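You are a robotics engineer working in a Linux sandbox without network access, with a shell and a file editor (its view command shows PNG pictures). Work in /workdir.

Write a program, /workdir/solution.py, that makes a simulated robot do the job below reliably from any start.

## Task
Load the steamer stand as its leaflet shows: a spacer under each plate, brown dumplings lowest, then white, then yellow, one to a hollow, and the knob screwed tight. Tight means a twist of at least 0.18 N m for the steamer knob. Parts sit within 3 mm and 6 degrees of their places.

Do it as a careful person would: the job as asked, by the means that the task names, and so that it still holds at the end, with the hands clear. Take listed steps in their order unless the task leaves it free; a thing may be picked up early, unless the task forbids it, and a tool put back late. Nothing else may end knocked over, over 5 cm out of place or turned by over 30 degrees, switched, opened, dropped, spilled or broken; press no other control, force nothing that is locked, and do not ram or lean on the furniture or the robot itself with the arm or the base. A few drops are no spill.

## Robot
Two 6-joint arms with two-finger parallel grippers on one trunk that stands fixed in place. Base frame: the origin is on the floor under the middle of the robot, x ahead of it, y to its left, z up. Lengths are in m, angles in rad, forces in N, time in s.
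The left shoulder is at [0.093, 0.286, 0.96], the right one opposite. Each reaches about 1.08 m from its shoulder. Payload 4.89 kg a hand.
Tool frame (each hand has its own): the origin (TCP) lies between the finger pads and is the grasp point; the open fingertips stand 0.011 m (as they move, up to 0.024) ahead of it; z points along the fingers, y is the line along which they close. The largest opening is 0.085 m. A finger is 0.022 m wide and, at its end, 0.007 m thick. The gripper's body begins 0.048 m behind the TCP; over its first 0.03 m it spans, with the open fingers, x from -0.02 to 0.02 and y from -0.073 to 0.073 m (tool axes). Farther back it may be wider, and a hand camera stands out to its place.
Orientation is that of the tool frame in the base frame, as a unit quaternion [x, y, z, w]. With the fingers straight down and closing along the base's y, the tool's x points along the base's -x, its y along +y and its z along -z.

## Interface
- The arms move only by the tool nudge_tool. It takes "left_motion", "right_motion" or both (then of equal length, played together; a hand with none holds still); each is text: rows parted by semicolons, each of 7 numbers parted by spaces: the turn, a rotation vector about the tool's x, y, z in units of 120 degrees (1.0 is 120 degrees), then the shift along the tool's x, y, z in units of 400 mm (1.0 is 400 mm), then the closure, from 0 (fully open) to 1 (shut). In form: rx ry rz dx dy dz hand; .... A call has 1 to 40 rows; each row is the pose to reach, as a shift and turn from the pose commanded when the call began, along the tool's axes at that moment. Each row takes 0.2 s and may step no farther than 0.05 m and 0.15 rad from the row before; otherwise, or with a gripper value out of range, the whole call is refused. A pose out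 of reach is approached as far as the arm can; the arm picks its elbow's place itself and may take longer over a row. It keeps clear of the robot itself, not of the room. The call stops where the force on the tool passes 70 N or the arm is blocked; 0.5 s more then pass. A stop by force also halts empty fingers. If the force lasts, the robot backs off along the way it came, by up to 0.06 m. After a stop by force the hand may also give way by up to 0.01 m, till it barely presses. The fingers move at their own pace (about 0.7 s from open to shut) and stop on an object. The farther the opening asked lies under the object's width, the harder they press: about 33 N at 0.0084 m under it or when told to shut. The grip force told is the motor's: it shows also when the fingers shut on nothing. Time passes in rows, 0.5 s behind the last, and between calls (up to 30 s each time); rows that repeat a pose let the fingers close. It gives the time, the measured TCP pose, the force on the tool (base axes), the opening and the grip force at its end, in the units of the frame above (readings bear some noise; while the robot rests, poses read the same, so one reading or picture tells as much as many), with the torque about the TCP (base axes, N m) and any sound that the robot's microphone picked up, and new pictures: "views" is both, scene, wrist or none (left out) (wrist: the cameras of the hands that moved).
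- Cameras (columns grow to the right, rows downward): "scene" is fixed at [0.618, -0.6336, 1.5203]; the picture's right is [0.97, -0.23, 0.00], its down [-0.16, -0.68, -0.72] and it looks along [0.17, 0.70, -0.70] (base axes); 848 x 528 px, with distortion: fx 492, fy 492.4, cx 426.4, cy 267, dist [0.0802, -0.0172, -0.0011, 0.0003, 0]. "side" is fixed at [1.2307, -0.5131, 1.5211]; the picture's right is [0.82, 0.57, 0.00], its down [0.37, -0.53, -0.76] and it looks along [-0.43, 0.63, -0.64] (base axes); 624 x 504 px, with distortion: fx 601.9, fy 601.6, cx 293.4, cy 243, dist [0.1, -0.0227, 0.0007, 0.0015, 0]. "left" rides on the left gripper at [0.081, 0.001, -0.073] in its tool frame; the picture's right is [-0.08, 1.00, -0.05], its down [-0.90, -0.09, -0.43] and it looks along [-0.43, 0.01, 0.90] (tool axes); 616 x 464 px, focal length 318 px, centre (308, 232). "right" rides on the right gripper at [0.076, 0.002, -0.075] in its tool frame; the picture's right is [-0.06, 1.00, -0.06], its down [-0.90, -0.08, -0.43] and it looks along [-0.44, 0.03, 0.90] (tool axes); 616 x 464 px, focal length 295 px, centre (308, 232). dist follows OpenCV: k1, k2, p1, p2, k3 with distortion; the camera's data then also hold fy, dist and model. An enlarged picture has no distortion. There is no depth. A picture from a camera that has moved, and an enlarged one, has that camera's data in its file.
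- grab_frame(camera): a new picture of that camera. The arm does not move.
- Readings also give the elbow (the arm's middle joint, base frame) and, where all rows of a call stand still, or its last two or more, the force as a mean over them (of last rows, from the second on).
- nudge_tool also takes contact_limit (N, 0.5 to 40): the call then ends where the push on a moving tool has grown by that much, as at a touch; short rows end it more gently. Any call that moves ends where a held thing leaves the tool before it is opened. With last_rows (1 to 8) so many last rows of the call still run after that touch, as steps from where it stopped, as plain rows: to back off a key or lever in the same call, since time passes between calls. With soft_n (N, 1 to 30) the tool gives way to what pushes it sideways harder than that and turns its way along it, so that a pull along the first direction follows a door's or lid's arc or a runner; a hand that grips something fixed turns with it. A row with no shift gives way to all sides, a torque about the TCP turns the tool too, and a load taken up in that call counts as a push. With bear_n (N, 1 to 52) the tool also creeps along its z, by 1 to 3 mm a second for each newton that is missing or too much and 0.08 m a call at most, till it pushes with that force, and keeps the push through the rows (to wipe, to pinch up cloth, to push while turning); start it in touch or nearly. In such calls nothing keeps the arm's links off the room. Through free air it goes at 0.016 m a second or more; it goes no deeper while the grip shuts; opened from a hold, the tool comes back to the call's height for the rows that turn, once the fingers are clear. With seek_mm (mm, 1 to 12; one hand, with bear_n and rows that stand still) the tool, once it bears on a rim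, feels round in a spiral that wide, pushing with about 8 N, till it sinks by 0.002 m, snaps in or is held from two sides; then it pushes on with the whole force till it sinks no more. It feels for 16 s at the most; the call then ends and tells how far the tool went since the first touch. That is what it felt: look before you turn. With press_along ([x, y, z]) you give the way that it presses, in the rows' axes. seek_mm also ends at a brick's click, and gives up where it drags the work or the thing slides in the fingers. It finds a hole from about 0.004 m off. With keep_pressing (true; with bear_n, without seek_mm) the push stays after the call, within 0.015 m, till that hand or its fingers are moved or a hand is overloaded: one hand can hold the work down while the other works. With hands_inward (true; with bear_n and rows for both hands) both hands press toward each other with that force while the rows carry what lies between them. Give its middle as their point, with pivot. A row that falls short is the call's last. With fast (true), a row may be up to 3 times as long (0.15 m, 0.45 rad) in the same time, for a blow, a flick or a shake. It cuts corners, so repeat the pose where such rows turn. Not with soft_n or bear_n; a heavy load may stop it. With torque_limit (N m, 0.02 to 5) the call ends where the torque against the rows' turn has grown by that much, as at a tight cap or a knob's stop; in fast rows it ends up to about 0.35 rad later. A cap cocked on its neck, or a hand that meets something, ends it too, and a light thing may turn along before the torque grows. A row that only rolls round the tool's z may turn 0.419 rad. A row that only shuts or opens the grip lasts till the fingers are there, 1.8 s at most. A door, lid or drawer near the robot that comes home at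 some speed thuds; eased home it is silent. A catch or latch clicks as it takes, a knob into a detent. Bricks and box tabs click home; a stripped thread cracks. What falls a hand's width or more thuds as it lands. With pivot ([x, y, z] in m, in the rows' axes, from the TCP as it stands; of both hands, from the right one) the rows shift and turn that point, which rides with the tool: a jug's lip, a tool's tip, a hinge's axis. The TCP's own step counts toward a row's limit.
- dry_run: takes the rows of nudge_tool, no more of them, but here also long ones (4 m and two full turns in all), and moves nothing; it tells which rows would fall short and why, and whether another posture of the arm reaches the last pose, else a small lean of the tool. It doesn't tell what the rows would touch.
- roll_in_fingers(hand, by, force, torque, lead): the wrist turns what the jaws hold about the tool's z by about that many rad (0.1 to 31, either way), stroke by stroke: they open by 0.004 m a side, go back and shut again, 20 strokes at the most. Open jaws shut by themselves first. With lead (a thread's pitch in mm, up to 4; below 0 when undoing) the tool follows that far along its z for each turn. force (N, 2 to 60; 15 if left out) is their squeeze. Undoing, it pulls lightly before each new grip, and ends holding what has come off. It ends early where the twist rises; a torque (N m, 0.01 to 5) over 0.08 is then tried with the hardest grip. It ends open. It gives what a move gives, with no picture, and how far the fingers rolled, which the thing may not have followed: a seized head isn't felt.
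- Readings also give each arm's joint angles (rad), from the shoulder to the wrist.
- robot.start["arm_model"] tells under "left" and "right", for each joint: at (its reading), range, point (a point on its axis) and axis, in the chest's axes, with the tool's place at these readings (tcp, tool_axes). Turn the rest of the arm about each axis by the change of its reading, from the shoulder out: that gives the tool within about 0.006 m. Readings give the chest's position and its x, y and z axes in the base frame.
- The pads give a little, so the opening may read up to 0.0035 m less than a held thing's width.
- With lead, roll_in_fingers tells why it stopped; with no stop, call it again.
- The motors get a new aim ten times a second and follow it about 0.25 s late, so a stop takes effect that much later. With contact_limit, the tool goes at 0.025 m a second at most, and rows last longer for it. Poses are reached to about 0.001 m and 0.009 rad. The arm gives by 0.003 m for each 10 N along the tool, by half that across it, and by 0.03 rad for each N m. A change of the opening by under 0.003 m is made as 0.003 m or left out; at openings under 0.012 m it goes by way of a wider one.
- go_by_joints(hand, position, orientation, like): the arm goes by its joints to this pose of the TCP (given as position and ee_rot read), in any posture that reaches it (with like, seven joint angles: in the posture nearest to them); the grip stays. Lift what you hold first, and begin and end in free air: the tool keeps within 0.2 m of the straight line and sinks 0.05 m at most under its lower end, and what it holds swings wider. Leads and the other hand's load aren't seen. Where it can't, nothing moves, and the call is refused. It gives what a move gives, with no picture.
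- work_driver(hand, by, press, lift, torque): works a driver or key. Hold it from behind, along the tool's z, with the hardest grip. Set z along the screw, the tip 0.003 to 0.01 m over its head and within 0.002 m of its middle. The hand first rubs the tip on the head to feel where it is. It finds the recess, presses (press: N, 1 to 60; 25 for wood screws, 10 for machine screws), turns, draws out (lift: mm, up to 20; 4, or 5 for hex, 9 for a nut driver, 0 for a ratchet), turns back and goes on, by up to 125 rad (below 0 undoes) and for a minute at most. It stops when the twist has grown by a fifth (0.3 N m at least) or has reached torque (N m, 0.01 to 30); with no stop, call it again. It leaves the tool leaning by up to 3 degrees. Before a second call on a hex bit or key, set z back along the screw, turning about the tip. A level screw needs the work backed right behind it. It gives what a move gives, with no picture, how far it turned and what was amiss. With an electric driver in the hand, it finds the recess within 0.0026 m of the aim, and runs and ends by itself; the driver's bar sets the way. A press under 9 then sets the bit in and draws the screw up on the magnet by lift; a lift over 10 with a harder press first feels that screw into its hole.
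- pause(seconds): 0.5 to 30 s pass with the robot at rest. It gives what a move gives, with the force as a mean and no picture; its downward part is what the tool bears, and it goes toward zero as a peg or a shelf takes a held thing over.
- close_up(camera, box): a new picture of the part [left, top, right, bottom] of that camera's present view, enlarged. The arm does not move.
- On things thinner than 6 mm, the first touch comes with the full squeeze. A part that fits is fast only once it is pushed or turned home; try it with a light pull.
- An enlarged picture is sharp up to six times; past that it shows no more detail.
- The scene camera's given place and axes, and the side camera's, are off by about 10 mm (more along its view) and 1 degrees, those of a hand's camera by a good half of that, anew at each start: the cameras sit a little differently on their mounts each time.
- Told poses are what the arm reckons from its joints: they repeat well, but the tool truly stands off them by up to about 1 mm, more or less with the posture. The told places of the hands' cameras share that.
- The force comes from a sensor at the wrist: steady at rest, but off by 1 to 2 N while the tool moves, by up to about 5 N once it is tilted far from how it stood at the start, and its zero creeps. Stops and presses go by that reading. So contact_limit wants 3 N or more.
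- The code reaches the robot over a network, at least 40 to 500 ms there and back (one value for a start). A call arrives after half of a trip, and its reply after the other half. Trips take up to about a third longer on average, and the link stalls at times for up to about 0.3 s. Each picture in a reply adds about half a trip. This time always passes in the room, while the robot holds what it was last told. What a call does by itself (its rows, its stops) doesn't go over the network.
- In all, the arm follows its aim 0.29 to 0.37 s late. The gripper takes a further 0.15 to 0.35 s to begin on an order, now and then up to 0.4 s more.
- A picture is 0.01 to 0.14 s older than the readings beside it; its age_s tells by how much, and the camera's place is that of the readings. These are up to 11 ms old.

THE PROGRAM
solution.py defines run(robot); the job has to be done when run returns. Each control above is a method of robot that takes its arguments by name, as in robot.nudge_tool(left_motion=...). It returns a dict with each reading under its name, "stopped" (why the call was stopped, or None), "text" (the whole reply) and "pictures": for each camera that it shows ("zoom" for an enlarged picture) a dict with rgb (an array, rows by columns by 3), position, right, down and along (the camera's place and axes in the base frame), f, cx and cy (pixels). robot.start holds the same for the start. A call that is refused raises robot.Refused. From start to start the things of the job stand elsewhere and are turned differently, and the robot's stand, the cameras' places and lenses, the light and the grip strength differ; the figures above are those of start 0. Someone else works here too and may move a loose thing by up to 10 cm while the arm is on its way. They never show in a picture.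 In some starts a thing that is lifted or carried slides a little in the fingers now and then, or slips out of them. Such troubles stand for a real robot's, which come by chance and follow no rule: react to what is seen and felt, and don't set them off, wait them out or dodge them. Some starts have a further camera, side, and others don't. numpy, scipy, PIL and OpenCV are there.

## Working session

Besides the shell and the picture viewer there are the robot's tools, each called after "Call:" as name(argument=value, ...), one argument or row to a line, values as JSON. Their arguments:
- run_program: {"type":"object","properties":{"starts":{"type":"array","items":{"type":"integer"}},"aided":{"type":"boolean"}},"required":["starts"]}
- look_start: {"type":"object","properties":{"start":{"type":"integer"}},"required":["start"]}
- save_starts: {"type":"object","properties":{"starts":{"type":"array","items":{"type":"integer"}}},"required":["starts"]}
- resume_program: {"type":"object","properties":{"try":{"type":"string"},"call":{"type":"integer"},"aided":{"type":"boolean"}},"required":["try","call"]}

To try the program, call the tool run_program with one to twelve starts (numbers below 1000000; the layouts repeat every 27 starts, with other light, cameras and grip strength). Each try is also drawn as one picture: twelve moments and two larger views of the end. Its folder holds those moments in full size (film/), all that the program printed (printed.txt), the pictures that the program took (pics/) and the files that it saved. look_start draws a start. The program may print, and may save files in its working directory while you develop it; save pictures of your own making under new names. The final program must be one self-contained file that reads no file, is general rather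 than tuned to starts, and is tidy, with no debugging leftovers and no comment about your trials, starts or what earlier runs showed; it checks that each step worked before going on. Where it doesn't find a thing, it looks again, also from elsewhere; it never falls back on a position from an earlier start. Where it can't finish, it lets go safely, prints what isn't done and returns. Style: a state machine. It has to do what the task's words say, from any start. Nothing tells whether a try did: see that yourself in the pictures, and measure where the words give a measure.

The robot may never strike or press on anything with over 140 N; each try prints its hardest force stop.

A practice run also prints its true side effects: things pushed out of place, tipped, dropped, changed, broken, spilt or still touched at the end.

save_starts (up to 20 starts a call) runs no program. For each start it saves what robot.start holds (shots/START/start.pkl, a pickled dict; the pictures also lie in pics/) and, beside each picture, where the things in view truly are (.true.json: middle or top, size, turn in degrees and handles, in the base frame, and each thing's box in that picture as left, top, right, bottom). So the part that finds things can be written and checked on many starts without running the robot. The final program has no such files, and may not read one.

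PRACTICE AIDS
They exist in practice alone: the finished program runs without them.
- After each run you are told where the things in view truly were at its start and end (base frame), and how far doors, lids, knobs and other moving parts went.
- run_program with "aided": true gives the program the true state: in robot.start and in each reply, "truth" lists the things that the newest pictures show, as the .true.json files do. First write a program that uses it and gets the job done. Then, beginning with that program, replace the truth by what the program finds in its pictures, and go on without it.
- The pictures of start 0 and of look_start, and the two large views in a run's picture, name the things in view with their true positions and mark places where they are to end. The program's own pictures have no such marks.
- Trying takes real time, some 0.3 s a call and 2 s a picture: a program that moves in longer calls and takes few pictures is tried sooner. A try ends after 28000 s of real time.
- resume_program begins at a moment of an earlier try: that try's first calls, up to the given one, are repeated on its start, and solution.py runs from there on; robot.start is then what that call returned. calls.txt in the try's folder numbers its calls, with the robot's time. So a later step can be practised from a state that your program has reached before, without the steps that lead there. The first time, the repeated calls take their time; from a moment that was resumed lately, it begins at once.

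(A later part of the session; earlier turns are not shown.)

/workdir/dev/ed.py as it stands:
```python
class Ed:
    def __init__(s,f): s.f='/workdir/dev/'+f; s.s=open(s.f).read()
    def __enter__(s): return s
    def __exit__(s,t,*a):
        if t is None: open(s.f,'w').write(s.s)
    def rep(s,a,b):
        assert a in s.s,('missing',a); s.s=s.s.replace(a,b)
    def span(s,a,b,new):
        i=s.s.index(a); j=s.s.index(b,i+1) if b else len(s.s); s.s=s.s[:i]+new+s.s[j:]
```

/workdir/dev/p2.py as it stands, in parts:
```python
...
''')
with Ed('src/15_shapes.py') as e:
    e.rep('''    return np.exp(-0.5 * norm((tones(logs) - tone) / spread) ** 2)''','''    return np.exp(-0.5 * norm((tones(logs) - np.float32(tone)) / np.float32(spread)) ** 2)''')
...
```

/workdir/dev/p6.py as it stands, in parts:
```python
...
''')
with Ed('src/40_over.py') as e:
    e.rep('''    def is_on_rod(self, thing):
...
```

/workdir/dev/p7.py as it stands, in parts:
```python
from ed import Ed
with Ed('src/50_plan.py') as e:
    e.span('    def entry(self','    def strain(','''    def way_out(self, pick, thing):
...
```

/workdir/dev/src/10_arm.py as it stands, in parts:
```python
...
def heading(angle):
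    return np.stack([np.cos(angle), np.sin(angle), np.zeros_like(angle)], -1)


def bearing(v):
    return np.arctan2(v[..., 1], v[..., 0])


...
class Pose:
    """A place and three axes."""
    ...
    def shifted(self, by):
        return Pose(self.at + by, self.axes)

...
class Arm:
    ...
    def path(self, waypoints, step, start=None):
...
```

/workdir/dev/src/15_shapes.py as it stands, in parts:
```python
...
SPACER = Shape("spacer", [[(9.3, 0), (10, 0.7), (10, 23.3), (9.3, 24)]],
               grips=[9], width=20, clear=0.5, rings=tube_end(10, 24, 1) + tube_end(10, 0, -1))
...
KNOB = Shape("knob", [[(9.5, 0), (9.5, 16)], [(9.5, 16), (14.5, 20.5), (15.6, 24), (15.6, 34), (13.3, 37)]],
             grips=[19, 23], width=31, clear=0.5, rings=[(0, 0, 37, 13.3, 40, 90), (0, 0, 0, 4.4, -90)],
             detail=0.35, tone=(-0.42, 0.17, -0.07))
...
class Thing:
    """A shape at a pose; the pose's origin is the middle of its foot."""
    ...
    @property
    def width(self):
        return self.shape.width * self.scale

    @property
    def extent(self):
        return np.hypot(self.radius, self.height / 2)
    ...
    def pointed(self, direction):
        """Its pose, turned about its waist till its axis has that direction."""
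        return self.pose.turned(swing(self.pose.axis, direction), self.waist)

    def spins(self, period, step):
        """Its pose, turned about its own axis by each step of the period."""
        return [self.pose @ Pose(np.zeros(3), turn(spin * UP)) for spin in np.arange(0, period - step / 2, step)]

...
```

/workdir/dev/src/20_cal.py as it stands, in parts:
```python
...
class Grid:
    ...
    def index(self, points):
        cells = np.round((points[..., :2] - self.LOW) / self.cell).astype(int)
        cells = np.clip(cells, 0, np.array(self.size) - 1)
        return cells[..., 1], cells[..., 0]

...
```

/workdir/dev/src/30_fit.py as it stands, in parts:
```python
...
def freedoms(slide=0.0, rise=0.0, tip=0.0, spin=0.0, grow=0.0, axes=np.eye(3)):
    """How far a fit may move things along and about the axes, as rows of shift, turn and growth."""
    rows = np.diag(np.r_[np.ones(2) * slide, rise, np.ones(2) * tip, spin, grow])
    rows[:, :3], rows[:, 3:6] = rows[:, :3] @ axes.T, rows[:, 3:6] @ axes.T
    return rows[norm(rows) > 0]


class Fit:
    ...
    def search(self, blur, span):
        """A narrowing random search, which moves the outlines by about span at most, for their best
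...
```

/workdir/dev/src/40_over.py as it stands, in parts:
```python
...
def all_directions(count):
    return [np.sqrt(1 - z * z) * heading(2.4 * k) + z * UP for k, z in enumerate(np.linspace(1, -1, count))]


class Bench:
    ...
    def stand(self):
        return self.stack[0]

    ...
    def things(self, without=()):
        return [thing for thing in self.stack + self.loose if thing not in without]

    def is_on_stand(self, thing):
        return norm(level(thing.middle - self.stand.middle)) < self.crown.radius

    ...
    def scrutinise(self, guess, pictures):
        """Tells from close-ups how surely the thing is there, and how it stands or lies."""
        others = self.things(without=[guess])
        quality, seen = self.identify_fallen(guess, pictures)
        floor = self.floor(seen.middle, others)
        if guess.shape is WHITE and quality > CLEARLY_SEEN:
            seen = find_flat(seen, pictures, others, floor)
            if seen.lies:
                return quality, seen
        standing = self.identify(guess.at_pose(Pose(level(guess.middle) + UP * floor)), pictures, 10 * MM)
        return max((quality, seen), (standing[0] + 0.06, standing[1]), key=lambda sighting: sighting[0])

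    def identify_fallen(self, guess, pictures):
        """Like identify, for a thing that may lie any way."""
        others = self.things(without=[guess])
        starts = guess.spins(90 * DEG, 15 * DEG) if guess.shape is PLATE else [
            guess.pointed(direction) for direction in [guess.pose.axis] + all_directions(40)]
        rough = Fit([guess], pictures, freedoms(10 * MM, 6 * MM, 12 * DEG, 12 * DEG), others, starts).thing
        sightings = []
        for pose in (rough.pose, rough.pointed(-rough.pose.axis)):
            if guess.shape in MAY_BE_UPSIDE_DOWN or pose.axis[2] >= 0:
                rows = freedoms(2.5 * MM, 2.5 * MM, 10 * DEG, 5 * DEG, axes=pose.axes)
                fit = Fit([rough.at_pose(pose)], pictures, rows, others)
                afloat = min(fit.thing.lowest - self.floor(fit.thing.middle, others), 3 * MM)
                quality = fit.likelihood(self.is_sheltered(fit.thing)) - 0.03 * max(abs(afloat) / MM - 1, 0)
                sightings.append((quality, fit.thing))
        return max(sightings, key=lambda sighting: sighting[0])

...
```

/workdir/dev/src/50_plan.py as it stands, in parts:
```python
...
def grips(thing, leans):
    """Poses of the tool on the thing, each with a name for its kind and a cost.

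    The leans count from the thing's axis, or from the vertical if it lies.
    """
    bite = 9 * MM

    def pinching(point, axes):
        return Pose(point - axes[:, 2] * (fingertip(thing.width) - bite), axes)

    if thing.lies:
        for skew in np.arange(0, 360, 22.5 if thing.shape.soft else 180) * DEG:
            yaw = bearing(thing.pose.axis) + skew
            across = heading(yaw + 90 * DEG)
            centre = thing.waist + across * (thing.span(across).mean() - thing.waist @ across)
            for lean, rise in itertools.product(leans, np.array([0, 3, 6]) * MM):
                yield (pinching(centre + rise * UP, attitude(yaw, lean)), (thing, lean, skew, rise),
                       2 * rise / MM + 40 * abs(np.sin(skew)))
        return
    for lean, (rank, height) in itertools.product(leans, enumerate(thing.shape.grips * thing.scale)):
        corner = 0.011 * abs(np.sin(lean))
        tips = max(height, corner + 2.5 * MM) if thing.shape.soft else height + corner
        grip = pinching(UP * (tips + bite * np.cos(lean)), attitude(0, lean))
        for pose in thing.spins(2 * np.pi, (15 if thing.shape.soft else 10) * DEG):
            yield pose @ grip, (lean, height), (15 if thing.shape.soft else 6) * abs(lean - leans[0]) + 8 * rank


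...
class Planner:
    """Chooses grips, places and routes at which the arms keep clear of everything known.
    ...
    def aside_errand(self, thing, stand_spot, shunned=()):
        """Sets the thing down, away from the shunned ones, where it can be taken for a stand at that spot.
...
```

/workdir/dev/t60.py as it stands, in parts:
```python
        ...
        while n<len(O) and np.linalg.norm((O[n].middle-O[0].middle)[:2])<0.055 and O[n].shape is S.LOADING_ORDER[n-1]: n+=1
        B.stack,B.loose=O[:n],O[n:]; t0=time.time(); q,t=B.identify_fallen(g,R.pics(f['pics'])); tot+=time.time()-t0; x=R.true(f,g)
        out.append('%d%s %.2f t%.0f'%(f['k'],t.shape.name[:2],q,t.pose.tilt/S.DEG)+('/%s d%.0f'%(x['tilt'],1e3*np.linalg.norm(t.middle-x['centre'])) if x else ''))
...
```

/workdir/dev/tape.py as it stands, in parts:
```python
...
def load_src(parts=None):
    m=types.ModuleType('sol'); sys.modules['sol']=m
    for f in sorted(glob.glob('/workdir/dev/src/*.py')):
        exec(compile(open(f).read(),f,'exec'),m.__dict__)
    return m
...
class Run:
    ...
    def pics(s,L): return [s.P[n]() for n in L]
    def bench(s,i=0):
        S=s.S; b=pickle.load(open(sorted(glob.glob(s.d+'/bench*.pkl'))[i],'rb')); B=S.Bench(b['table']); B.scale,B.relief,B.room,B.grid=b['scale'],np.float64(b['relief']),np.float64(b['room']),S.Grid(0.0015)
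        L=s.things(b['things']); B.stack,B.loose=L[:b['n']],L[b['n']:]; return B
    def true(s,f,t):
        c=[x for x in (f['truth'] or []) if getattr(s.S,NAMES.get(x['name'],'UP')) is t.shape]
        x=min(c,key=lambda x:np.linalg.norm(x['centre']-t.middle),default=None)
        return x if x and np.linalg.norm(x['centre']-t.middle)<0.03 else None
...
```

```bash
cd /workdir/dev; cat > /tmp/e.py <<'EOF'
import sys; sys.path.insert(0,'/workdir/dev')
from ed import *
with Ed('src/40_over.py') as e:
    e.rep('''    def identify_fallen(self, guess, pictures):
        """Like identify, for a thing that may lie any way."""
        others = self.things(without=[guess])
        starts = guess.spins(90 * DEG, 15 * DEG) if guess.shape is PLATE else [
            guess.pointed(direction) for direction in [guess.pose.axis] + all_directions(40)]
        rough = Fit([guess], pictures, freedoms(10 * MM, 6 * MM, 12 * DEG, 12 * DEG), others, starts).thing
        sightings = []
        for pose in (rough.pose, rough.pointed(-rough.pose.axis)):
''','''    def identify_fallen(self, guess, pictures, rivals=1):
        """Like identify, for a thing that may lie any way. So many rivals, of different tilts, are fitted in full."""
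        others, poses, sightings = self.things(without=[guess]), [guess.pose], []
        starts = guess.spins(90 * DEG, 15 * DEG) if guess.shape is PLATE else [*map(guess.pointed, all_directions(42))]
        for some in np.array_split(starts, rivals):
            rough = Fit([guess], pictures, freedoms(10 * MM, 6 * MM, 12 * DEG, 12 * DEG), others, list(some)).thing
            poses += [rough.pose, rough.pointed(-rough.pose.axis)]
        for pose in poses:
''')
    e.rep('''        quality, seen = self.identify_fallen(guess, pictures)
        floor''','''        quality, seen = self.identify_fallen(guess, pictures, rivals=5)
        floor''')
EOF
python /tmp/e.py; sed -i "s/B.identify_fallen(g,R.pics(f\['pics'\]))/B.identify_fallen(g,R.pics(f['pics']),5 if f['state']=='examine' else 1)/" t60.py
(python t60.py '040*5[57],044*75' examine > /tmp/o1.txt &  python t60.py '041*6[12]' examine > /tmp/o2.txt;  python t60.py '044*75,040*5[58]' survey,peer >> /tmp/o2.txt; wait); cat /tmp/o1.txt /tmp/o2.txt
```

```text
040_start55 105br 0.88 t2/0 d1 | 155br 0.91 t3/180 d1 | 158kn 0.57 t0 | 314sp 0.40 t51 | 318sp 0.25 t50 | 321sp 0.81 t90/90 d1 | 331sp 0.85 t0/180 d1 | 370pl 0.70 t0/0 d1 | 414ye 0.86 t0/0 d1 | 437ye 0.85 t1/0 d1
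040_start57 169wh 0.92 t4/0 d1 | 266ye 0.89 t0 | 329ye 0.82 t58 | 359ye 0.81 t57 | 363ye 0.80 t130 | 385ye 0.77 t59 | 396ye 0.85 t108 | 407ye 0.86 t0 | 429ye 0.84 t1
044_start75 59br 0.84 t1/0 d1 | 139br 0.85 t1/0 d1 | 212br 0.82 t1/0 d1 | 245br 0.84 t2/0 d1 | 388sp 0.33 t49 | 451sp 0.69 t91/90 d1 | 507sp 0.32 t46 | 570sp 0.76 t90/90 d1 | 690sp 0.35 t28 | 697sp 0.70 t90/90 d1 | 813sp 0.40 t17 | 820sp 0.76 t90/90 d1 | 876sp 0.33 t54 | 940sp 0.33 t77 | 943sp 0.68 t89/90 d1
cpu 262
041_start61 132br 0.41 t62 | 135br 0.47 t48 | 213br 0.42 t56 | 216br 0.36 t51 | 280br 0.84 t18/16 d1 | 537ye 0.64 t76 | 586ye 0.88 t107 | 597ye 0.83 t1 | 652ye 0.82 t129 | 663ye 0.83 t57 | 674ye 0.87 t0
041_start62 145pl 0.61 t0/0 d1 | 203wh 0.92 t136/117 d1 | 235wh 0.91 t71/70 d1 | 245wh 0.94 t2/0 d1 | 312ye 0.86 t0 | 356ye 0.81 t0 | 377ye 0.81 t0
cpu 189
040_start55 293sp 0.45 t89/90 d0
044_start75 447sp 0.26 t25/90 d6 | 449sp 0.61 t89/90 d1 | 566sp 0.28 t25/90 d6 | 568sp 0.62 t89/90 d1 | 685sp 0.28 t25/90 d7 | 687sp 0.61 t90/90 d1 | 808sp 0.27 t21/90 d26 | 810sp 0.64 t89/90 d1 | 935sp 0.25 t26/90 d5 | 937sp 0.60 t89/90 d1
cpu 41
```

```bash
cd /workdir/dev; cat t48.py; cat > t61.py <<'EOF'
# pickability of things lying against the stand's base, by bearing
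from tape import *
S=load_src(); D=S.DEG
for a in sys.argv[1:]:
    d,i=a.split(':'); R=Run(S,d); B=R.bench(int(i)); P=S.Planner(R.body,B); k=B.scale; print(a,len(B.stack),np.round(B.stand.pose.at,2))
    B.loose=[t for t in B.loose if not t.lies and not B.is_on_stand(t)]
    for sh,tilt,rel,r in ((S.SPACER,90,90,76),(S.SPACER,90,0,80),(S.SPACER,90,45,83),(S.SPACER,0,0,78),(S.KNOB,74,90,82),(S.WHITE,80,0,80),(S.BROWN,0,0,85),(S.YELLOW,110,90,82)):
        out=''
        for b in np.arange(0,360,30)*D:
            t=S.Thing(sh,S.Pose(B.stand.pose.at+k*r*1e-3*S.heading(b)),k); t.pose=t.pointed(np.sin(tilt*D)*S.heading(b+rel*D)+np.cos(tilt*D)*S.UP); t.pose=t.pose.shifted(S.UP*(B.table-t.lowest))
            if B.room[B.grid.index(t.middle)]<=0.01: out+=' '; continue
            B.loose.append(t); out+='+' if P.aside_errand(t,B.stand.pose.at) else '-'; B.loose.remove(t)
        print(' ',sh.name[:6],tilt,rel,out,flush=True)
EOF
(timeout 550 python t61.py '044*75:4' > /tmp/o1.txt & timeout 550 python t61.py '040*55:3' > /tmp/o2.txt; wait); cat /tmp/o1.txt /tmp/o2.txt
```

```text
# which sheltered places can be picked from?
from tape import *
import time
S=load_src()
for a in sys.argv[1:]:
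    d,i=a.split(':'); R=Run(S,d); B=R.bench(int(i)); P=S.Planner(R.body,B); print(a,len(B.stack),B.stand.middle.round(3),'scale %.2f'%B.scale)
    for shape,rad,lie in ((S.BROWN,0.055,0),(S.BROWN,0.084,0),(S.WHITE,0.066,1),(S.WHITE,0.08,1),(S.YELLOW,0.066,1),(S.YELLOW,0.082,2)):
        s=''
        for ang in np.arange(0,360,30)*S.DEG:
            t=S.Thing(shape,S.Pose(B.stand.pose.at+rad*B.scale*S.heading(ang)),B.scale)
            if lie: t.pose=t.pointed(S.heading(ang+(lie-1)*np.pi/2))
            t.pose=t.pose.shifted(S.UP*(B.table+(rad<0.07)*0.007-t.lowest))
            n=sum(1 for arm in R.body.arms for _ in P.picks(arm,t,S.ANY_LEAN,B.things())); m=sum(1 for arm in R.body.arms for _ in P.picks(arm,t,S.ANY_LEAN,B.stack))
            s+=' %2d/%-2d'%(n,m)
        print(shape.name[:6],rad,lie,s,flush=True)
044*75:4 13 [ 0.83 -0.1   0.74]
  spacer 90 90 ------------
  spacer 90 0 ---++++--+--
  spacer 90 45 ---+++------
  spacer 0 0 -+++++++++++
  knob 74 90 ------------
  white  80 0 --+++++++++-
  brown  0 0 ---+++++++--
  yellow 110 90 ---++++++++-
040*55:3 13 [ 0.8  -0.03  0.74]
  spacer 90 90 ------------
  spacer 90 0 --++++++-+--
  spacer 90 45 -++++++-----
  spacer 0 0 --+++++++++-
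  knob 74 90 ------------
  white  80 0 -+++++++++++
  brown  0 0 -++++++++++-
  yellow 110 90 -+++++++++++
```

```bash
cd /workdir/dev; cat > /tmp/e.py <<'EOF'
import sys; sys.path.insert(0,'/workdir/dev')
from ed import *
with Ed('src/15_shapes.py') as e:
    e.rep('''    def width(self):
        return self.shape.width * self.scale
''','''    def width(self):
        """Across a grip. A rigid thing that lies may be taken by its ends."""
        by_ends = self.lies and self.shape in (SPACER, KNOB)
        return self.height if by_ends else self.shape.width * self.scale
''')
with Ed('src/50_plan.py') as e:
    e.rep('22.5 if thing.shape.soft else 180','22.5 if thing.shape.soft else 90')
EOF
python /tmp/e.py; sed -i 's/,(S.WHITE,80,0,80),(S.BROWN,0,0,85),(S.YELLOW,110,90,82))/)/' t61.py
cat > t62.py <<'EOF'
# natural slip-outs: what, from which height, how far it went
from tape import *
import re
seen=set()
for d in sorted(glob.glob('/workdir/runs/0[234]*')):
    if not os.path.exists(d+'/log.txt'): continue
    L=open(d+'/log.txt').read().split('\n'); T=None; k=d.split('start')[-1]; out=[]
    for i,l in enumerate(L):
        m=re.search(r"Setback\('the (\w+).* is not in the fingers",l)
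        if not m or any('INJECT' in x for x in L[max(i-9,0):i]): continue
        f=[x for x in L[i-3:i] if x.startswith('  fit')]
        if not f: continue
        p=np.array(re.search(r'at \[(.*?)\]',f[0])[1].split(),float); out.append('%s z%.0f'%(m[1][:2],100*(p[2]-0.755)))
    if out: print(os.path.basename(d),out,end='; ')
    seen.add(k)
print(len(seen))
EOF
(timeout 550 python t61.py '044*75:4' > /tmp/o1.txt & python t62.py; wait); cat /tmp/o1.txt
```

```text
022_start1 ['ye z23']; 023_start15 ['pl z3']; 023_start22 ['br z8']; 023_start4 ['pl z3']; 028_start11 ['ye z20', 'ye z19', 'ye z19']; 028_start17 ['kn z1']; 028_start4 ['sp z0', 'br z9']; 031_start16 ['ye z4']; 032_start18 ['wh z4']; 032_start23 ['wh z4', 'wh z-0']; 032_start25 ['sp z21', 'sp z18']; 032_start26 ['sp z3', 'pl z3', 'ye z18']; 033_start28 ['br z20', 'br z9', 'ye z16', 'ye z19', 'ye z16', 'ye z16', 'ye z16']; 033_start31 ['pl z14']; 037_start53 ['pl z17']; 037_start54 ['ye z15', 'ye z15']; 037_start56 ['ye z20']; 040_start55 ['br z17', 'sp z23', 'pl z16']; 040_start57 ['ye z3', 'ye z19']; 041_start62 ['pl z19']; 044_start75 ['br z17', 'br z19', 'br z2', 'sp z19']; 51
044*75:4 13 [ 0.83 -0.1   0.74]
  spacer 90 90 ---++++--+--
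  spacer 90 0 ---++++--+--
  spacer 90 45 ---++++-----
  spacer 0 0 -+++++++++++
  knob 74 90 ---+++++++--
```

```bash
cd /workdir/runs/044_start75; sed -n '161,178p;292,306p;341,351p' log.txt | grep -vE 'fit' | cut -c1-160; grep -A4 '^GRASP' log.txt | grep gap | cut -c1-26 | tr '\n' ' '
```

```text
   right brown dumpling [ 0.738 -0.301  0.75 ] att [-0.  8.  0.] load cpu 2.2
APPROACH  #161 t=250.4
GRASP  #165 t=266.5
   gap 32.0 squeeze 0.7 force [-0.2, -0.1, 0.7] att [-0.   8.1  0.1]
LIFT  #176 t=280.9
CARRY  #179 t=283.0
   #180 nudge_tool t=286.4: heard: thud | stopped in row 10 (right hand): the held thing left the tool
  !! Setback('the brown dumpling is not in the fingers')
RECOVER  #193 t=297.9
   right brown dumpling [ 0.784 -0.187  0.747] att [75.  8.  0.] load cpu 0.6
APPROACH  #353 t=520.2
GRASP  #356 t=528.3
   gap 31.6 squeeze 1.1 force [-0.3, 0.4, 0.7] att [75.   7.9  0. ]
LIFT  #369 t=545.0
CARRY  #372 t=547.0
   #373 nudge_tool t=550.4: heard: thud | stopped in row 10 (right hand): the held thing left the tool
  !! Setback('the brown dumpling is not in the fingers')
   right brown dumpling [ 0.805 -0.19   0.747] att [75.  8.  0.] load cpu 1.4
APPROACH  #445 t=645.3
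GRASP  #448 t=654.5
   gap 31.6 squeeze 1.1 force [-0.1, 0.0, -0.2] att [75.   8.1 -0.2]
LIFT  #461 t=673.6
  !! Setback('the brown dumpling is not in the fingers')
   gap 7.6 squeeze 32.8 fo    gap 30.0 squeeze 32.4 f    gap 18.4 squeeze 32.5 f    gap 20.8 squeeze 32.9 f    gap 32.0 squeeze 0.7 fo    gap 32.0 squeeze 0.8 fo    gap 32.4 squeeze 0.9 fo    gap 32.4 squeeze 0.7 fo    gap 31.6 squeeze 1.1 fo    gap 31.6 squeeze 1.1 fo    gap 32.4 squeeze 0.8 fo    gap 17.6 squeeze 33.1 f    gap 20.8 squeeze 32.7 f    gap 29.6 squeeze 1.7 fo    gap 29.6 squeeze 1.4 fo    gap 30.0 squeeze 0.7 fo    gap 29.6 squeeze 1.7 fo    gap 18.8 squeeze 32.9 f 
```

```bash
cd /workdir/dev; cat > t63.py <<'EOF'
from tape import *
S=load_src(); D=S.DEG; w=lambda a:(a+45)%90-45
for d in sorted(glob.glob('/workdir/runs/044*')):
    R=Run(S,d); out=[]
    for f in R.fits.values():
        if f['state']!='align': continue
        g=R.things(f['things'])[0]; fit=S.Fit([g],R.pics(f['pics']),S.freedoms(2e-3,1e-3,1.5*D,9*D),R.things(f['others']),g.spins(90*D,15*D))
        out.append('%.2f>%.2f e%.1f'%(f['q'],fit.quality,w(S.bearing(fit.thing.pose.axes[:,0])/D-R.true(f,g)['yaw'])))
    print(R.name,out)
EOF
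python t63.py
```

```text
75 ['0.35>0.60 e-0.4']
76 ['0.59>0.65 e0.4', '0.58>0.64 e-0.1', '0.55>0.65 e-0.4', '0.50>0.64 e-0.5']
77 ['0.63>0.68 e-0.0', '0.60>0.66 e-0.1', '0.54>0.64 e-0.3', '0.57>0.65 e0.2']
78 ['0.55>0.66 e0.2', '0.56>0.64 e0.3', '0.60>0.68 e-0.3', '0.59>0.68 e-0.5']
79 ['0.66>0.69 e-0.2', '0.62>0.69 e0.1', '0.63>0.70 e-0.2', '0.61>0.69 e-0.1']
80 ['0.55>0.61 e0.0', '0.56>0.62 e-0.0', '0.55>0.60 e-0.2', '0.59>0.62 e-0.0']
```

```bash
cd /workdir/dev; ls; wc -l src/*.py; grep -n "def align" -A45 src/60_job.py
```

```text
build.sh
cache
cal006.pkl
cal006j.pkl
cal1.py
cal2.py
cal3.py
common.py
e1.py
e2.py
e3.py
e4.py
e5.py
e6.py
ed.py
fin.py
final_v1.py
geo.py
hook.py
hook2.py
lg.py
lib0.py
p1.py
p2.py
p3.py
p4.py
p5.py
p6.py
p7.py
show.py
sm.py
sq.py
sq2.py
src
src_bak1
src_bak2
src_bak3
src_bak4
src_bak5
src_bak6
t1.py
t10.py
t11.py
t12.py
t13.py
t14.py
t15.py
t16.py
t17.py
t18.py
t19.py
t2.py
t20.py
t21.py
t22.py
t23.py
t24.py
t25.py
t26.py
t27.py
t28.py
t29.py
t3.py
t30.py
t31.py
t32.py
t33.py
t34.py
t35.py
t36.py
t37.py
t38.py
t39.py
t4.py
t40.py
t41.py
t42.py
t43.py
t44.py
t45.py
t46.py
t47.py
t48.py
t49.py
t5.py
t50.py
t51.py
t52.py
t53.py
t54.py
t55.py
t56.py
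t57.py
t58.py
t59.py
t6.py
t60.py
t61.py
t62.py
t63.py
t7.py
t8.py
t9.py
tape.py
tp.py
tr.py
x1.py
x2.py
x3.py
x4.py
x5.py
x6.py
x7.py
x8.py
xs.py
   436 src/10_arm.py
   190 src/15_shapes.py
   161 src/20_cal.py
   210 src/30_fit.py
   366 src/40_over.py
   326 src/50_plan.py
   486 src/60_job.py
  2175 total
381:    def align(self):
382-        """Turns the plate about the rod, if the hand can, till its hollows are over those of the one below."""
383-        bench, arm, plate = self.bench, self.errand.arm, self.errand.thing
384-        for _ in range(3):
385-            plate.pose = self.target
386-            quality, seen = bench.identify(plate, self.both_views(plate.middle, plate.extent + 0.01), 2 * MM)
387-            skew = wrap(bearing(bench.crown.pose.axes[:, 0]) - bearing(seen.pose.axes[:, 0]), 90 * DEG)
388-            goal = arm.aim().turned(turn(skew * UP), plate.pose.at)
389-            strain = self.planner.strain(arm, goal, plate, bench.things(without=[plate]))
390-            if quality < PLATE.clear or abs(skew) < 2 * DEG or strain == np.inf:
391-                break
392-            arm.move(goal, settle=1, contact_limit=8)
393-            self.target = Pose(self.target.at, turn(skew * UP) @ seen.pose.axes)
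394-        return State.RELEASE
395-
396-    def screw(self):
397-        """Runs the knob down to its seat. Where it binds higher up, it is turned back and run down anew."""
398-        arm, knob, self.hold = self.errand.arm, self.errand.thing, None
399-        for _ in range(3):
400-            if not any(arm.roll(by=31, lead=THREAD_PITCH_MM, torque=SEATING_NM) for _ in range(5)):
401-                break
402-            seen = self.bench.knob_on_rod(self.both_views(self.bench.stand.top, knob.extent + 0.02))
403-            if not seen:
404-                break
405-            if seen.pose.at[2] < self.bench.seats()[0][2] + SEAT_TOLERANCE:
406-                return State.TIGHTEN
407-            arm.roll(by=-3, lead=-THREAD_PITCH_MM)
408-        raise Setback("the knob does not run down to its seat")
409-
410-    def tighten(self):
411-        """Twists the knob till it has twice borne the torque, pushing down so that the stand does not turn along."""
412-        arm, borne = self.errand.arm, 0
413-        start, opening = Pose(arm.pose().at, attitude(arm.azimuth(arm.pose()))), arm.opening
414-        for push in np.array([4, 4, 5, 6, 7, 8]) * MM:
415-            arm.move(start, settle=1)
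416-            zero, pushing = arm.reading("ft_torque")[2], start.shifted(-push * UP)
417-            arm.move(opening=0, settle=1)
418-            twist = [pushing.turned(turn(-angle * UP), pushing.at) for angle in np.arange(0, 1, 0.04)]
419-            stopped = arm.move(pushing, *twist, torque_limit=TWIST_LIMIT_NM)
420-            borne += "torque grew" in (stopped or "") or arm.reading("ft_torque")[2] - zero > TIGHT_NM
421-            arm.set_opening(opening)
422-            if borne == 2:
423-                self.target = Pose(self.bench.seats()[0])
424-                return State.RELEASE
425-        raise Setback("the knob does not come tight")
426-
```

```bash
cd /workdir/dev; cat src/60_job.py
```

```text
# ---------------------------------------------------------------- the job

class State(enum.Enum):
    CALIBRATE = enum.auto()
    SURVEY = enum.auto()
    PLAN = enum.auto()
    PEER = enum.auto()
    EXAMINE = enum.auto()
    APPROACH = enum.auto()
    GRASP = enum.auto()
    SLIDE = enum.auto()
    LIFT = enum.auto()
    CARRY = enum.auto()
    THREAD = enum.auto()
    LOWER = enum.auto()
    ALIGN = enum.auto()
    SCREW = enum.auto()
    TIGHTEN = enum.auto()
    RELEASE = enum.auto()
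    INSPECT = enum.auto()
    RECOVER = enum.auto()
    PUT_BACK = enum.auto()
    WITHDRAW = enum.auto()
    DONE = enum.auto()


# Views of the left hand, mirrored for the right one: x, y, height over the table, yaw and lean in degrees.
OVERVIEW = [(0.7, 0.5, 0.33, 0, -10), (0.87, 0.5, 0.32, 0, 0), (0.87, 0.16, 0.32, 0, 0), (0.7, 0.17, 0.33, 0, -10)]
SIDE_VIEWS = [(0.62, 0.45, 0.28, 30, 20), (0.88, 0.45, 0.34, 90, -10), (0.75, 0.33, 0.3, 140, 0),
              (0.8, 0.25, 0.28, -25, 36), (0.7, 0.2, 0.3, -65, 5), (0.88, 0.25, 0.34, -110, -10)]
SQUEEZES = {BROWN: 2.4 * MM, WHITE: 3 * MM, YELLOW: 2.3 * MM}
FEELERS = [np.zeros(3), *2 * MM * heading(np.array([0, 120, 240]) * DEG)]
THREAD_PITCH_MM = 1.25
SEATING_NM, TIGHT_NM, TWIST_LIMIT_NM = 0.08, 0.22, 0.29
MOST_SETBACKS_A_STEP, MOST_PLANS_A_STEP, MOST_SLIDES_A_STEP = 5, 50, 3


class Job:
    """The state machine. Each state's method does its step, checks it and returns the next state."""

    def __init__(self, robot):
        self.body = Body(robot)
        self.bench = self.planner = self.errand = self.hold = self.target = None
        self.stand_spot, self.pictures, self.examined, self.peered = np.zeros(3), [], {}, False
        self.progress = self.setbacks = self.plans = self.slides = 0

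    def run(self):
        state = State.CALIBRATE
        while state is not State.DONE:
            try:
                state = getattr(self, state.name.lower())()
            except Exception as setback:
                print(f"{state.name.lower()}: {setback}")
                self.setbacks += 1
                state = (State.DONE if state is State.WITHDRAW else
                         State.WITHDRAW if self.setbacks > 2 * MOST_SETBACKS_A_STEP else State.RECOVER)
        undone = self.bench.still_to_load() if self.bench and self.bench.stack else LOADING_ORDER
        print(f"Not done: the knob is not tight; still to load: {', '.join(shape.name for shape in undone)}."
              if undone else "Done: the stand is loaded and the knob is tight.")

    # ------------------------------------------------------------ moving and looking

    def look_from(self, views, table):
        pictures = []
        for arm in self.body.arms:
            arm.opening = FULL_GAP
        for x, y, height, yaw, lean in views:
            self.body.move({arm: [Pose((x, arm.side * y, table + height), attitude(arm.side * yaw * DEG, lean * DEG))]
                            for arm in self.body.arms}, settle=2)
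            pictures += [arm.picture() for arm in self.body.arms]
        return pictures

    def travel(self, arm, goal):
        """Takes the hand to the goal by a clear route. A held thing is looked at when it seems to be gone."""
        carries = self.hold and arm is self.errand.arm
        for _ in range(4):
            route = (self.planner.route(arm, goal, self.errand.thing.at_pose(self.hold), [self.errand.thing])
                     if carries else self.planner.route(arm, goal))
            stopped = arm.move(*route, settle=1)
            if not (carries and stopped and "left the tool" in stopped):
                break
            self.measure_hold()
        if stopped or norm(arm.pose().at - arm.within_reach(goal).at) > 8 * MM:
            raise Setback(f"the {arm.name} arm did not arrive")

    def settle_at(self, arm, pose):
        """Takes the hand the last bit of the way."""
        miss = arm.pose().inverse() @ pose
        if (norm(miss.at) > 0.9 * MM or miss.tilt > 0.5 * DEG) and arm.move(pose, step=0.01, settle=1):
            raise Setback(f"the {arm.name} arm was stopped")

    def keep_watch(self, arm):
        """Takes the arm out of the way, with its camera on the stand."""
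        at = np.array([0.52, arm.side * 0.5, self.bench.table + 0.34])
        sight = self.bench.stand.middle - at
        pose = Pose(at, attitude(bearing(sight), angle_between(unit(sight), -UP) - 30 * DEG))
        if norm(arm.pose().at - at) > 0.02 or angle_between(arm.pose().axis, pose.axis) > 10 * DEG:
            self.travel(arm, pose)

    def both_views(self, point, radius):
        return [arm.close_up(point, radius) for arm in self.body.arms]

    def look_round(self, thing, spot, radius):
        """Close-ups of a spot of the thing from several sides."""
        arm, pictures = min(self.body.arms, key=lambda arm: norm(spot - arm.base)), []
        self.keep_watch(self.body.other(arm))
        arm.opening = FULL_GAP
        for pose in self.planner.viewpoints(arm, thing, spot):
            self.travel(arm, pose)
            pictures.append(arm.close_up(spot, radius))
        return pictures

    def follow(self, seen):
        """Takes over where the errand's thing was seen, and moves the pick along; returns by how much."""
        errand = self.errand
        shift = seen.middle - errand.thing.middle
        errand.thing.pose, errand.pick = seen.pose, errand.pick.shifted(shift)
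        return norm(shift)

    def entry(self):
        """Where the hand comes down for its pick."""
        return self.errand.pick.shifted(self.planner.way_out(self.errand.pick, self.errand.thing))

    def feels_hold(self):
        """Whether the fingers feel the errand's thing. A light hold shows in some readings only."""
        arm = self.errand.arm
        for _ in range(4):
            if arm.squeeze() > LEAST_SQUEEZE_N:
                return arm.gap() > 4 * MM
            arm.move()
        return False

    def measure_hold(self):
        """Sees how the thing sits in the fingers."""
        arm, thing, others = self.errand.arm, self.errand.thing, self.bench.things(without=[self.errand.thing])
        felt, tool = self.feels_hold(), arm.pose()
        thing.pose, pads = tool @ self.hold, np.roll(tool.axes, 1, 1)
        pictures = self.both_views(thing.middle, thing.extent + 12 * MM)
        firm = freedoms(0.8 * MM, 0.8 * MM, 0.3 * DEG, 0.5 * DEG, thing.shape.soft * 0.02, axes=pads)
        loose = np.r_[freedoms(7 * MM, 0.8 * MM, 0.3 * DEG, 8 * DEG, thing.shape.soft * 0.02, axes=pads),
                      freedoms(spin=(thing.shape is PLATE) * 14 * DEG, axes=thing.pose.axes)]
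        fit, slid = (Fit([thing], pictures, rows, others) for rows in (firm, loose))
        shift = norm(slid.thing.middle - thing.middle)
        if fit.quality < min(0.75, slid.quality - 0.08) and shift < (16 if felt else 5) * MM:
            fit = slid
        if not felt and not (thing.shape.soft and fit.quality > 0.5):
            self.hold = None
            raise Setback(f"the {thing.shape.name} is not in the fingers")
        if fit.quality < SEEN:
            raise Setback(f"the {thing.shape.name} is not seen in the fingers")
        if fit is slid or not thing.shape.soft:
            thing.pose, self.hold = fit.thing.pose, tool.inverse() @ fit.thing.pose

    def let_go(self):
        """Opens and rises. A dumpling is first eased, so that it sinks straight down between the fingers."""
        arm, thing = self.errand.arm, self.errand.thing
        if self.hold:
            opening = max(thing.width, arm.gap()) + 2 * FINGER_PLAY
            for _ in range(2 * thing.shape.soft):
                arm.move(opening=arm.gap() + JAW_STEP, settle=1)
            arm.set_opening(opening)
        self.hold = None
        arm.move(arm.aim().shifted(HOVER * UP), step=0.02, settle=1)

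    def check_stand(self, newest=()):
        """Makes sure of where the stand is."""
        stand = self.bench.stand
        if not self.bench.follow_stand(self.both_views(stand.middle, stand.extent + 0.01), newest):
            self.bench.find_stand(Overview([arm.picture() for arm in self.body.arms], self.bench.table))

    # ------------------------------------------------------------ states

    def calibrate(self):
        """Calibrates the hand cameras on the table, and finds all things in the same pictures."""
        for arm in self.body.arms:
            arm.learn_noise()
        guess = self.body.left.base[2] - 0.2
        pictures = self.look_from([(0.68, y, 0.34, 0, -10) for y in (0.28, 0.48)], guess)
        table = np.mean([table_height_by_parallax(*pictures[k::2], guess) for k in (0, 1)])
        pictures += self.look_from(SIDE_VIEWS + OVERVIEW[:0:-1], table)
        table, misfit = calibrate(self.body.arms, pictures, table)
        if misfit > 1.6 * MM:
            raise Setback("the pictures of the table do not agree")
        self.bench = Bench(table)
        self.planner = Planner(self.body, self.bench)
        overview = Overview(pictures, table)
        self.bench.find_stand(overview)
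        dumplings = overview.rough_dumplings(self.bench.scale)
        for arm in self.body.arms:
            arm.table_colour = overview.table_colour(arm)
            arm.tones = overview.tones_seen(arm, dumplings)
            arm.learn_close_up_cast()
        self.bench.survey(overview)
        return State.PLAN

    def survey(self):
        """Finds everything anew. What has moved is to be examined."""
        bench, self.peered = self.bench, False
        sure = [thing for thing in bench.loose if thing not in bench.doubtful and not thing.lies]
        overview = Overview(self.look_from(OVERVIEW + SIDE_VIEWS[::-1], bench.table), bench.table)
        bench.find_stand(overview)
        for arm in self.body.arms:
            self.keep_watch(arm)
        spot = bench.crown.pose.at + 0.04 * UP
        bench.recount(self.both_views(spot, 0.1) + overview.nearest_pictures(spot, []))
        bench.survey(overview)
        bench.doubtful |= {thing for thing in bench.loose if not bench.is_on_rod(thing)
                           and all(norm(thing.middle - other.middle) > 3 * MM for other in sure)}
        return State.PLAN

    def plan(self):
        """Chooses the next errand."""
        bench = self.bench
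        if len(bench.stack) > self.progress:
            self.progress, self.setbacks, self.plans, self.slides = len(bench.stack), 0, 0, 0
        self.plans += 1
        if not bench.still_to_load() or self.plans > MOST_PLANS_A_STEP:
            return State.WITHDRAW
        if bench.doubtful:
            return State.EXAMINE
        if not self.peered and bench.crown.shape is PLATE and max(map(bench.missing, LOADING_ORDER)) > 0:
            return State.PEER
        if len(bench.stack) == 1 and norm(bench.stand.middle - self.stand_spot) > 0.02:
            self.errand = self.planner.stand_errand()
            if self.errand:
                return State.APPROACH
            self.stand_spot = bench.stand.middle
        self.errand = self.slides < MOST_SLIDES_A_STEP and self.planner.sliding_errand() or self.planner.next_errand()
        if self.errand.slides:
            self.slides += 1
            bench.stack.remove(self.errand.thing)
            bench.loose.append(self.errand.thing)
        return State.APPROACH

    def peer(self):
        """Looks under the plates for what is missing."""
        bench, self.peered = self.bench, True
        pictures = self.look_round(bench.stand, bench.stand.pose.at + 0.02 * UP, bench.crown.radius + 0.02)
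        for shape in (*DUMPLINGS, SPACER, KNOB):
            if bench.missing(shape) > 0:
                bench.find_sheltered(pictures, shape)
        return State.PLAN

    def examine(self):
        """Looks closely at a doubtful thing, to see whether it is there and how it lies."""
        bench, thing = self.bench, self.bench.doubtful.pop()
        pictures = self.look_round(thing, thing.middle, thing.extent + 0.02)
        bench.loose.remove(thing)
        if bench.is_on_stand(thing):
            bench.take_stock(pictures)
        quality, seen = bench.scrutinise(thing, pictures)
        if quality > max(CLEARLY_SEEN, thing.shape.clear - 0.04) and bench.vacant(seen.middle):
            bench.loose.append(seen)
            self.examined[seen] = quality
        alike = [other for other in bench.loose if other.shape is thing.shape and other not in bench.doubtful]
        if len(alike) > bench.still_to_load().count(thing.shape):
            bench.loose.remove(min(alike, key=lambda other: self.examined.get(other, 1)))
        return State.PLAN

    def approach(self):
        """Takes the hand over the thing, and makes sure that it is still there."""
        arm, thing = self.errand.arm, self.errand.thing
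        self.keep_watch(self.body.other(arm))
        self.travel(arm, self.entry().shifted(HOVER * UP))
        arm.set_opening(thing.width + 2 * FINGER_PLAY)
        self.pictures = [arm.close_up(thing.middle, thing.extent + 0.013)]
        if self.bench.is_hidden(thing, self.pictures[0].pose.at):
            return State.GRASP
        quality, seen = self.bench.identify(thing, self.pictures, MM if self.errand.slides else 8 * MM)
        if quality < SEEN:
            raise Setback(f"the {thing.shape.name} is not where it was")
        trusted = self.errand.slides or self.bench.is_on_rod(thing) or thing in self.examined
        if quality < thing.shape.clear + 0.08 and not trusted:
            self.bench.doubtful.add(thing)
            return State.PLAN
        return State.PLAN if self.follow(seen) > 3 * MM else State.GRASP

    def grasp(self):
        """Grips the thing."""
        arm, thing = self.errand.arm, self.errand.thing
        arm.move(self.entry(), self.errand.pick, step=5 * MM, contact_limit=4)
        if norm(arm.pose().at - self.errand.pick.at) > 6 * MM:
            raise Setback(f"the hand met something on its way to the {thing.shape.name}")
        self.pictures.append(arm.close_up(thing.middle, thing.extent + 0.01))
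        fit, newest = (Fit([thing], pictures, freedoms(slide=1.5 * MM), self.bench.things(without=[thing]))
                       for pictures in (self.pictures, self.pictures[1:]))
        hidden = self.bench.is_hidden(thing, self.pictures[1].pose.at)
        if newest.quality < thing.shape.clear - (0.13 if thing.shape.soft else 0.05) and not hidden:
            raise Setback(f"the {thing.shape.name} is not between the fingers")
        self.follow(fit.thing)
        self.settle_at(arm, self.errand.pick)
        if thing.shape is KNOB and self.bench.is_on_rod(thing):
            return State.SCREW
        hold = arm.pose().inverse() @ thing.pose
        sides = thing.at_pose(hold).span(np.array([0, 1, 0]))
        self.hold = hold.shifted((0, -(sides.mean() if thing.lies else hold.at[1]), 0))
        if thing.shape.soft:
            arm.pinch(np.ptp(sides) * thing.width / (2 * thing.radius) - SQUEEZES[thing.shape])
        else:
            arm.move(opening=0, settle=1)
        return State.SLIDE if self.errand.slides else State.LIFT

    def slide(self):
        """Shifts the dumpling to the middle of its hollow."""
        arm, thing = self.errand.arm, self.errand.thing
        self.target = Pose(self.errand.seats[0], thing.pose.axes)
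        shift = level(self.target.at - (arm.pose() @ self.hold).at)
        arm.move(arm.aim().shifted(shift + MM * UP), step=MM, settle=1, contact_limit=4)
        return State.RELEASE

    def lift(self):
        """Lifts the thing a little, and sees that it came along."""
        self.errand.pick = entry = self.entry()
        for _ in range(3):
            if not self.errand.arm.move(entry, entry.shifted(0.025 * UP), step=7 * MM, settle=1):
                break
        self.measure_hold()
        return State.CARRY

    def carry(self):
        """Brings the thing over its place, and sees again how it is held and where the stand is."""
        arm, thing = self.errand.arm, self.errand.thing
        for _ in range(4):
            _, self.target = self.planner.placing(self.errand, self.hold)
            if not self.target:
                break
            self.travel(arm, self.planner.set_down(self.errand, self.hold, self.target)[1])
            self.measure_hold()
            if self.errand.loads:
                self.check_stand()
                self.errand.seats = self.bench.seats()
                self.target.at = min(self.errand.seats, key=lambda seat: norm(seat - self.target.at))
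            above = self.planner.set_down(self.errand, self.hold, self.target)[1]
            if norm(above.at - arm.pose().at) < 4 * MM and angle_between(above.axis, arm.pose().axis) < 3 * DEG:
                self.settle_at(arm, above)
                return State.THREAD if self.errand.loads and not thing.shape.soft else State.LOWER
        raise Setback(f"the {thing.shape.name} cannot be brought over its place")

    def thread(self):
        """Gets the thing's hole on to the rod."""
        arm, thing = self.errand.arm, self.errand.thing
        _, above = self.planner.set_down(self.errand, self.hold, self.target)

        def is_on():
            return (arm.pose() @ self.hold).at[2] < self.bench.stand.top[2] - 5 * MM

        for feeler in FEELERS:
            below = above.shifted(feeler - 0.02 * UP)
            arm.move(above.shifted(feeler), below, step=2 * MM, contact_limit=6)
            if not is_on() and self.feels_hold():
                arm.move(below, step=2 * MM, contact_limit=6)
            if not is_on() and self.feels_hold():
                arm.seek_down()
            if not self.feels_hold():
                self.hold = None
                raise Setback(f"the {thing.shape.name} left the fingers")
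            if is_on():
                return State.SCREW if thing.shape is KNOB else State.LOWER
            arm.move(arm.aim().at_height(above.at[2]), step=5 * MM)
        raise Setback(f"the {thing.shape.name} does not go on the rod")

    def lower(self):
        """Lowers the thing to its place."""
        arm, thing = self.errand.arm, self.errand.thing
        goal, _ = self.planner.set_down(self.errand, self.hold, self.target)
        height, on_rod = goal.at[2], self.errand.loads and not thing.shape.soft
        for _ in range(6):
            before = arm.pose().at[2]
            stopped = before > height and arm.move(arm.aim().at_height(height) if on_rod else goal,
                                                   step=5 * MM, contact_limit=12 if on_rod else 4)
            if arm.pose().at[2] < height + 3 * MM:
                return State.ALIGN if on_rod and thing.shape is self.bench.crown.shape else State.RELEASE
            if not on_rod and "left the tool" not in (stopped or ""):
                break
            if on_rod and arm.pose().at[2] > before - 2 * MM:
                arm.seek_down()
        raise Setback(f"the {thing.shape.name} does not go down to its place")

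    def align(self):
        """Turns the plate about the rod, if the hand can, till its hollows are over those of the one below."""
        bench, arm, plate = self.bench, self.errand.arm, self.errand.thing
        for _ in range(3):
            plate.pose = self.target
            quality, seen = bench.identify(plate, self.both_views(plate.middle, plate.extent + 0.01), 2 * MM)
            skew = wrap(bearing(bench.crown.pose.axes[:, 0]) - bearing(seen.pose.axes[:, 0]), 90 * DEG)
            goal = arm.aim().turned(turn(skew * UP), plate.pose.at)
            strain = self.planner.strain(arm, goal, plate, bench.things(without=[plate]))
            if quality < PLATE.clear or abs(skew) < 2 * DEG or strain == np.inf:
                break
            arm.move(goal, settle=1, contact_limit=8)
            self.target = Pose(self.target.at, turn(skew * UP) @ seen.pose.axes)
        return State.RELEASE

    def screw(self):
        """Runs the knob down to its seat. Where it binds higher up, it is turned back and run down anew."""
        arm, knob, self.hold = self.errand.arm, self.errand.thing, None
        for _ in range(3):
            if not any(arm.roll(by=31, lead=THREAD_PITCH_MM, torque=SEATING_NM) for _ in range(5)):
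                break
            seen = self.bench.knob_on_rod(self.both_views(self.bench.stand.top, knob.extent + 0.02))
            if not seen:
                break
            if seen.pose.at[2] < self.bench.seats()[0][2] + SEAT_TOLERANCE:
                return State.TIGHTEN
            arm.roll(by=-3, lead=-THREAD_PITCH_MM)
        raise Setback("the knob does not run down to its seat")

    def tighten(self):
        """Twists the knob till it has twice borne the torque, pushing down so that the stand does not turn along."""
        arm, borne = self.errand.arm, 0
        start, opening = Pose(arm.pose().at, attitude(arm.azimuth(arm.pose()))), arm.opening
        for push in np.array([4, 4, 5, 6, 7, 8]) * MM:
            arm.move(start, settle=1)
            zero, pushing = arm.reading("ft_torque")[2], start.shifted(-push * UP)
            arm.move(opening=0, settle=1)
            twist = [pushing.turned(turn(-angle * UP), pushing.at) for angle in np.arange(0, 1, 0.04)]
            stopped = arm.move(pushing, *twist, torque_limit=TWIST_LIMIT_NM)
            borne += "torque grew" in (stopped or "") or arm.reading("ft_torque")[2] - zero > TIGHT_NM
            arm.set_opening(opening)
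            if borne == 2:
                self.target = Pose(self.bench.seats()[0])
                return State.RELEASE
        raise Setback("the knob does not come tight")

    def release(self):
        """Lets go and takes the hand clear."""
        self.let_go()
        self.errand.thing.pose = self.target
        return State.INSPECT

    def inspect(self):
        """Sees that the thing is where it was put."""
        bench, thing, count = self.bench, self.errand.thing, len(self.bench.stack)
        if thing is bench.stand:
            self.check_stand()
        elif self.errand.loads:
            bench.loose.remove(thing)
            if not thing.shape.soft:
                self.check_stand([thing])
            pictures = self.both_views(thing.middle, thing.extent + 0.02)
            knob = bench.knob_on_rod(pictures)
            if knob:
                bench.stack.append(knob)
            bench.take_stock(pictures, [thing])
            if len(bench.stack) == count:
                raise Setback(f"the {thing.shape.name} is not seen in its place")
        elif thing in self.examined:
            bench.doubtful.add(thing)
        return State.PLAN

    def recover(self):
        """Frees the hand after a setback, so that the table can be looked over again."""
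        if self.hold:
            return State.PUT_BACK
        if self.errand:
            entry, errand, self.errand = self.entry(), self.errand, None
            errand.arm.set_opening(max(errand.thing.width + 2 * FINGER_PLAY, errand.arm.gap()))
            if norm(errand.arm.pose().at - errand.pick.at) < norm(entry.at - errand.pick.at):
                errand.arm.move(entry, step=7 * MM)
            self.keep_watch(errand.arm)
        if self.setbacks > MOST_SETBACKS_A_STEP:
            return State.WITHDRAW
        return State.SURVEY if self.bench and self.bench.stack else State.CALIBRATE

    def put_back(self):
        """Sets the held thing down where it was taken."""
        arm, pick = self.errand.arm, self.errand.pick
        with contextlib.suppress(Setback):
            self.travel(arm, pick.shifted(HOVER / 2 * UP))
        if self.hold:
            arm.move(arm.aim().at_height(pick.at[2]), step=5 * MM, contact_limit=4)
        self.let_go()
        return State.RECOVER

    def withdraw(self):
        """Takes both hands clear of the work."""
        if self.bench and self.bench.stack:
            for arm in self.body.arms:
                self.keep_watch(arm)
        return State.DONE


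def run(robot):
    Job(robot).run()
```

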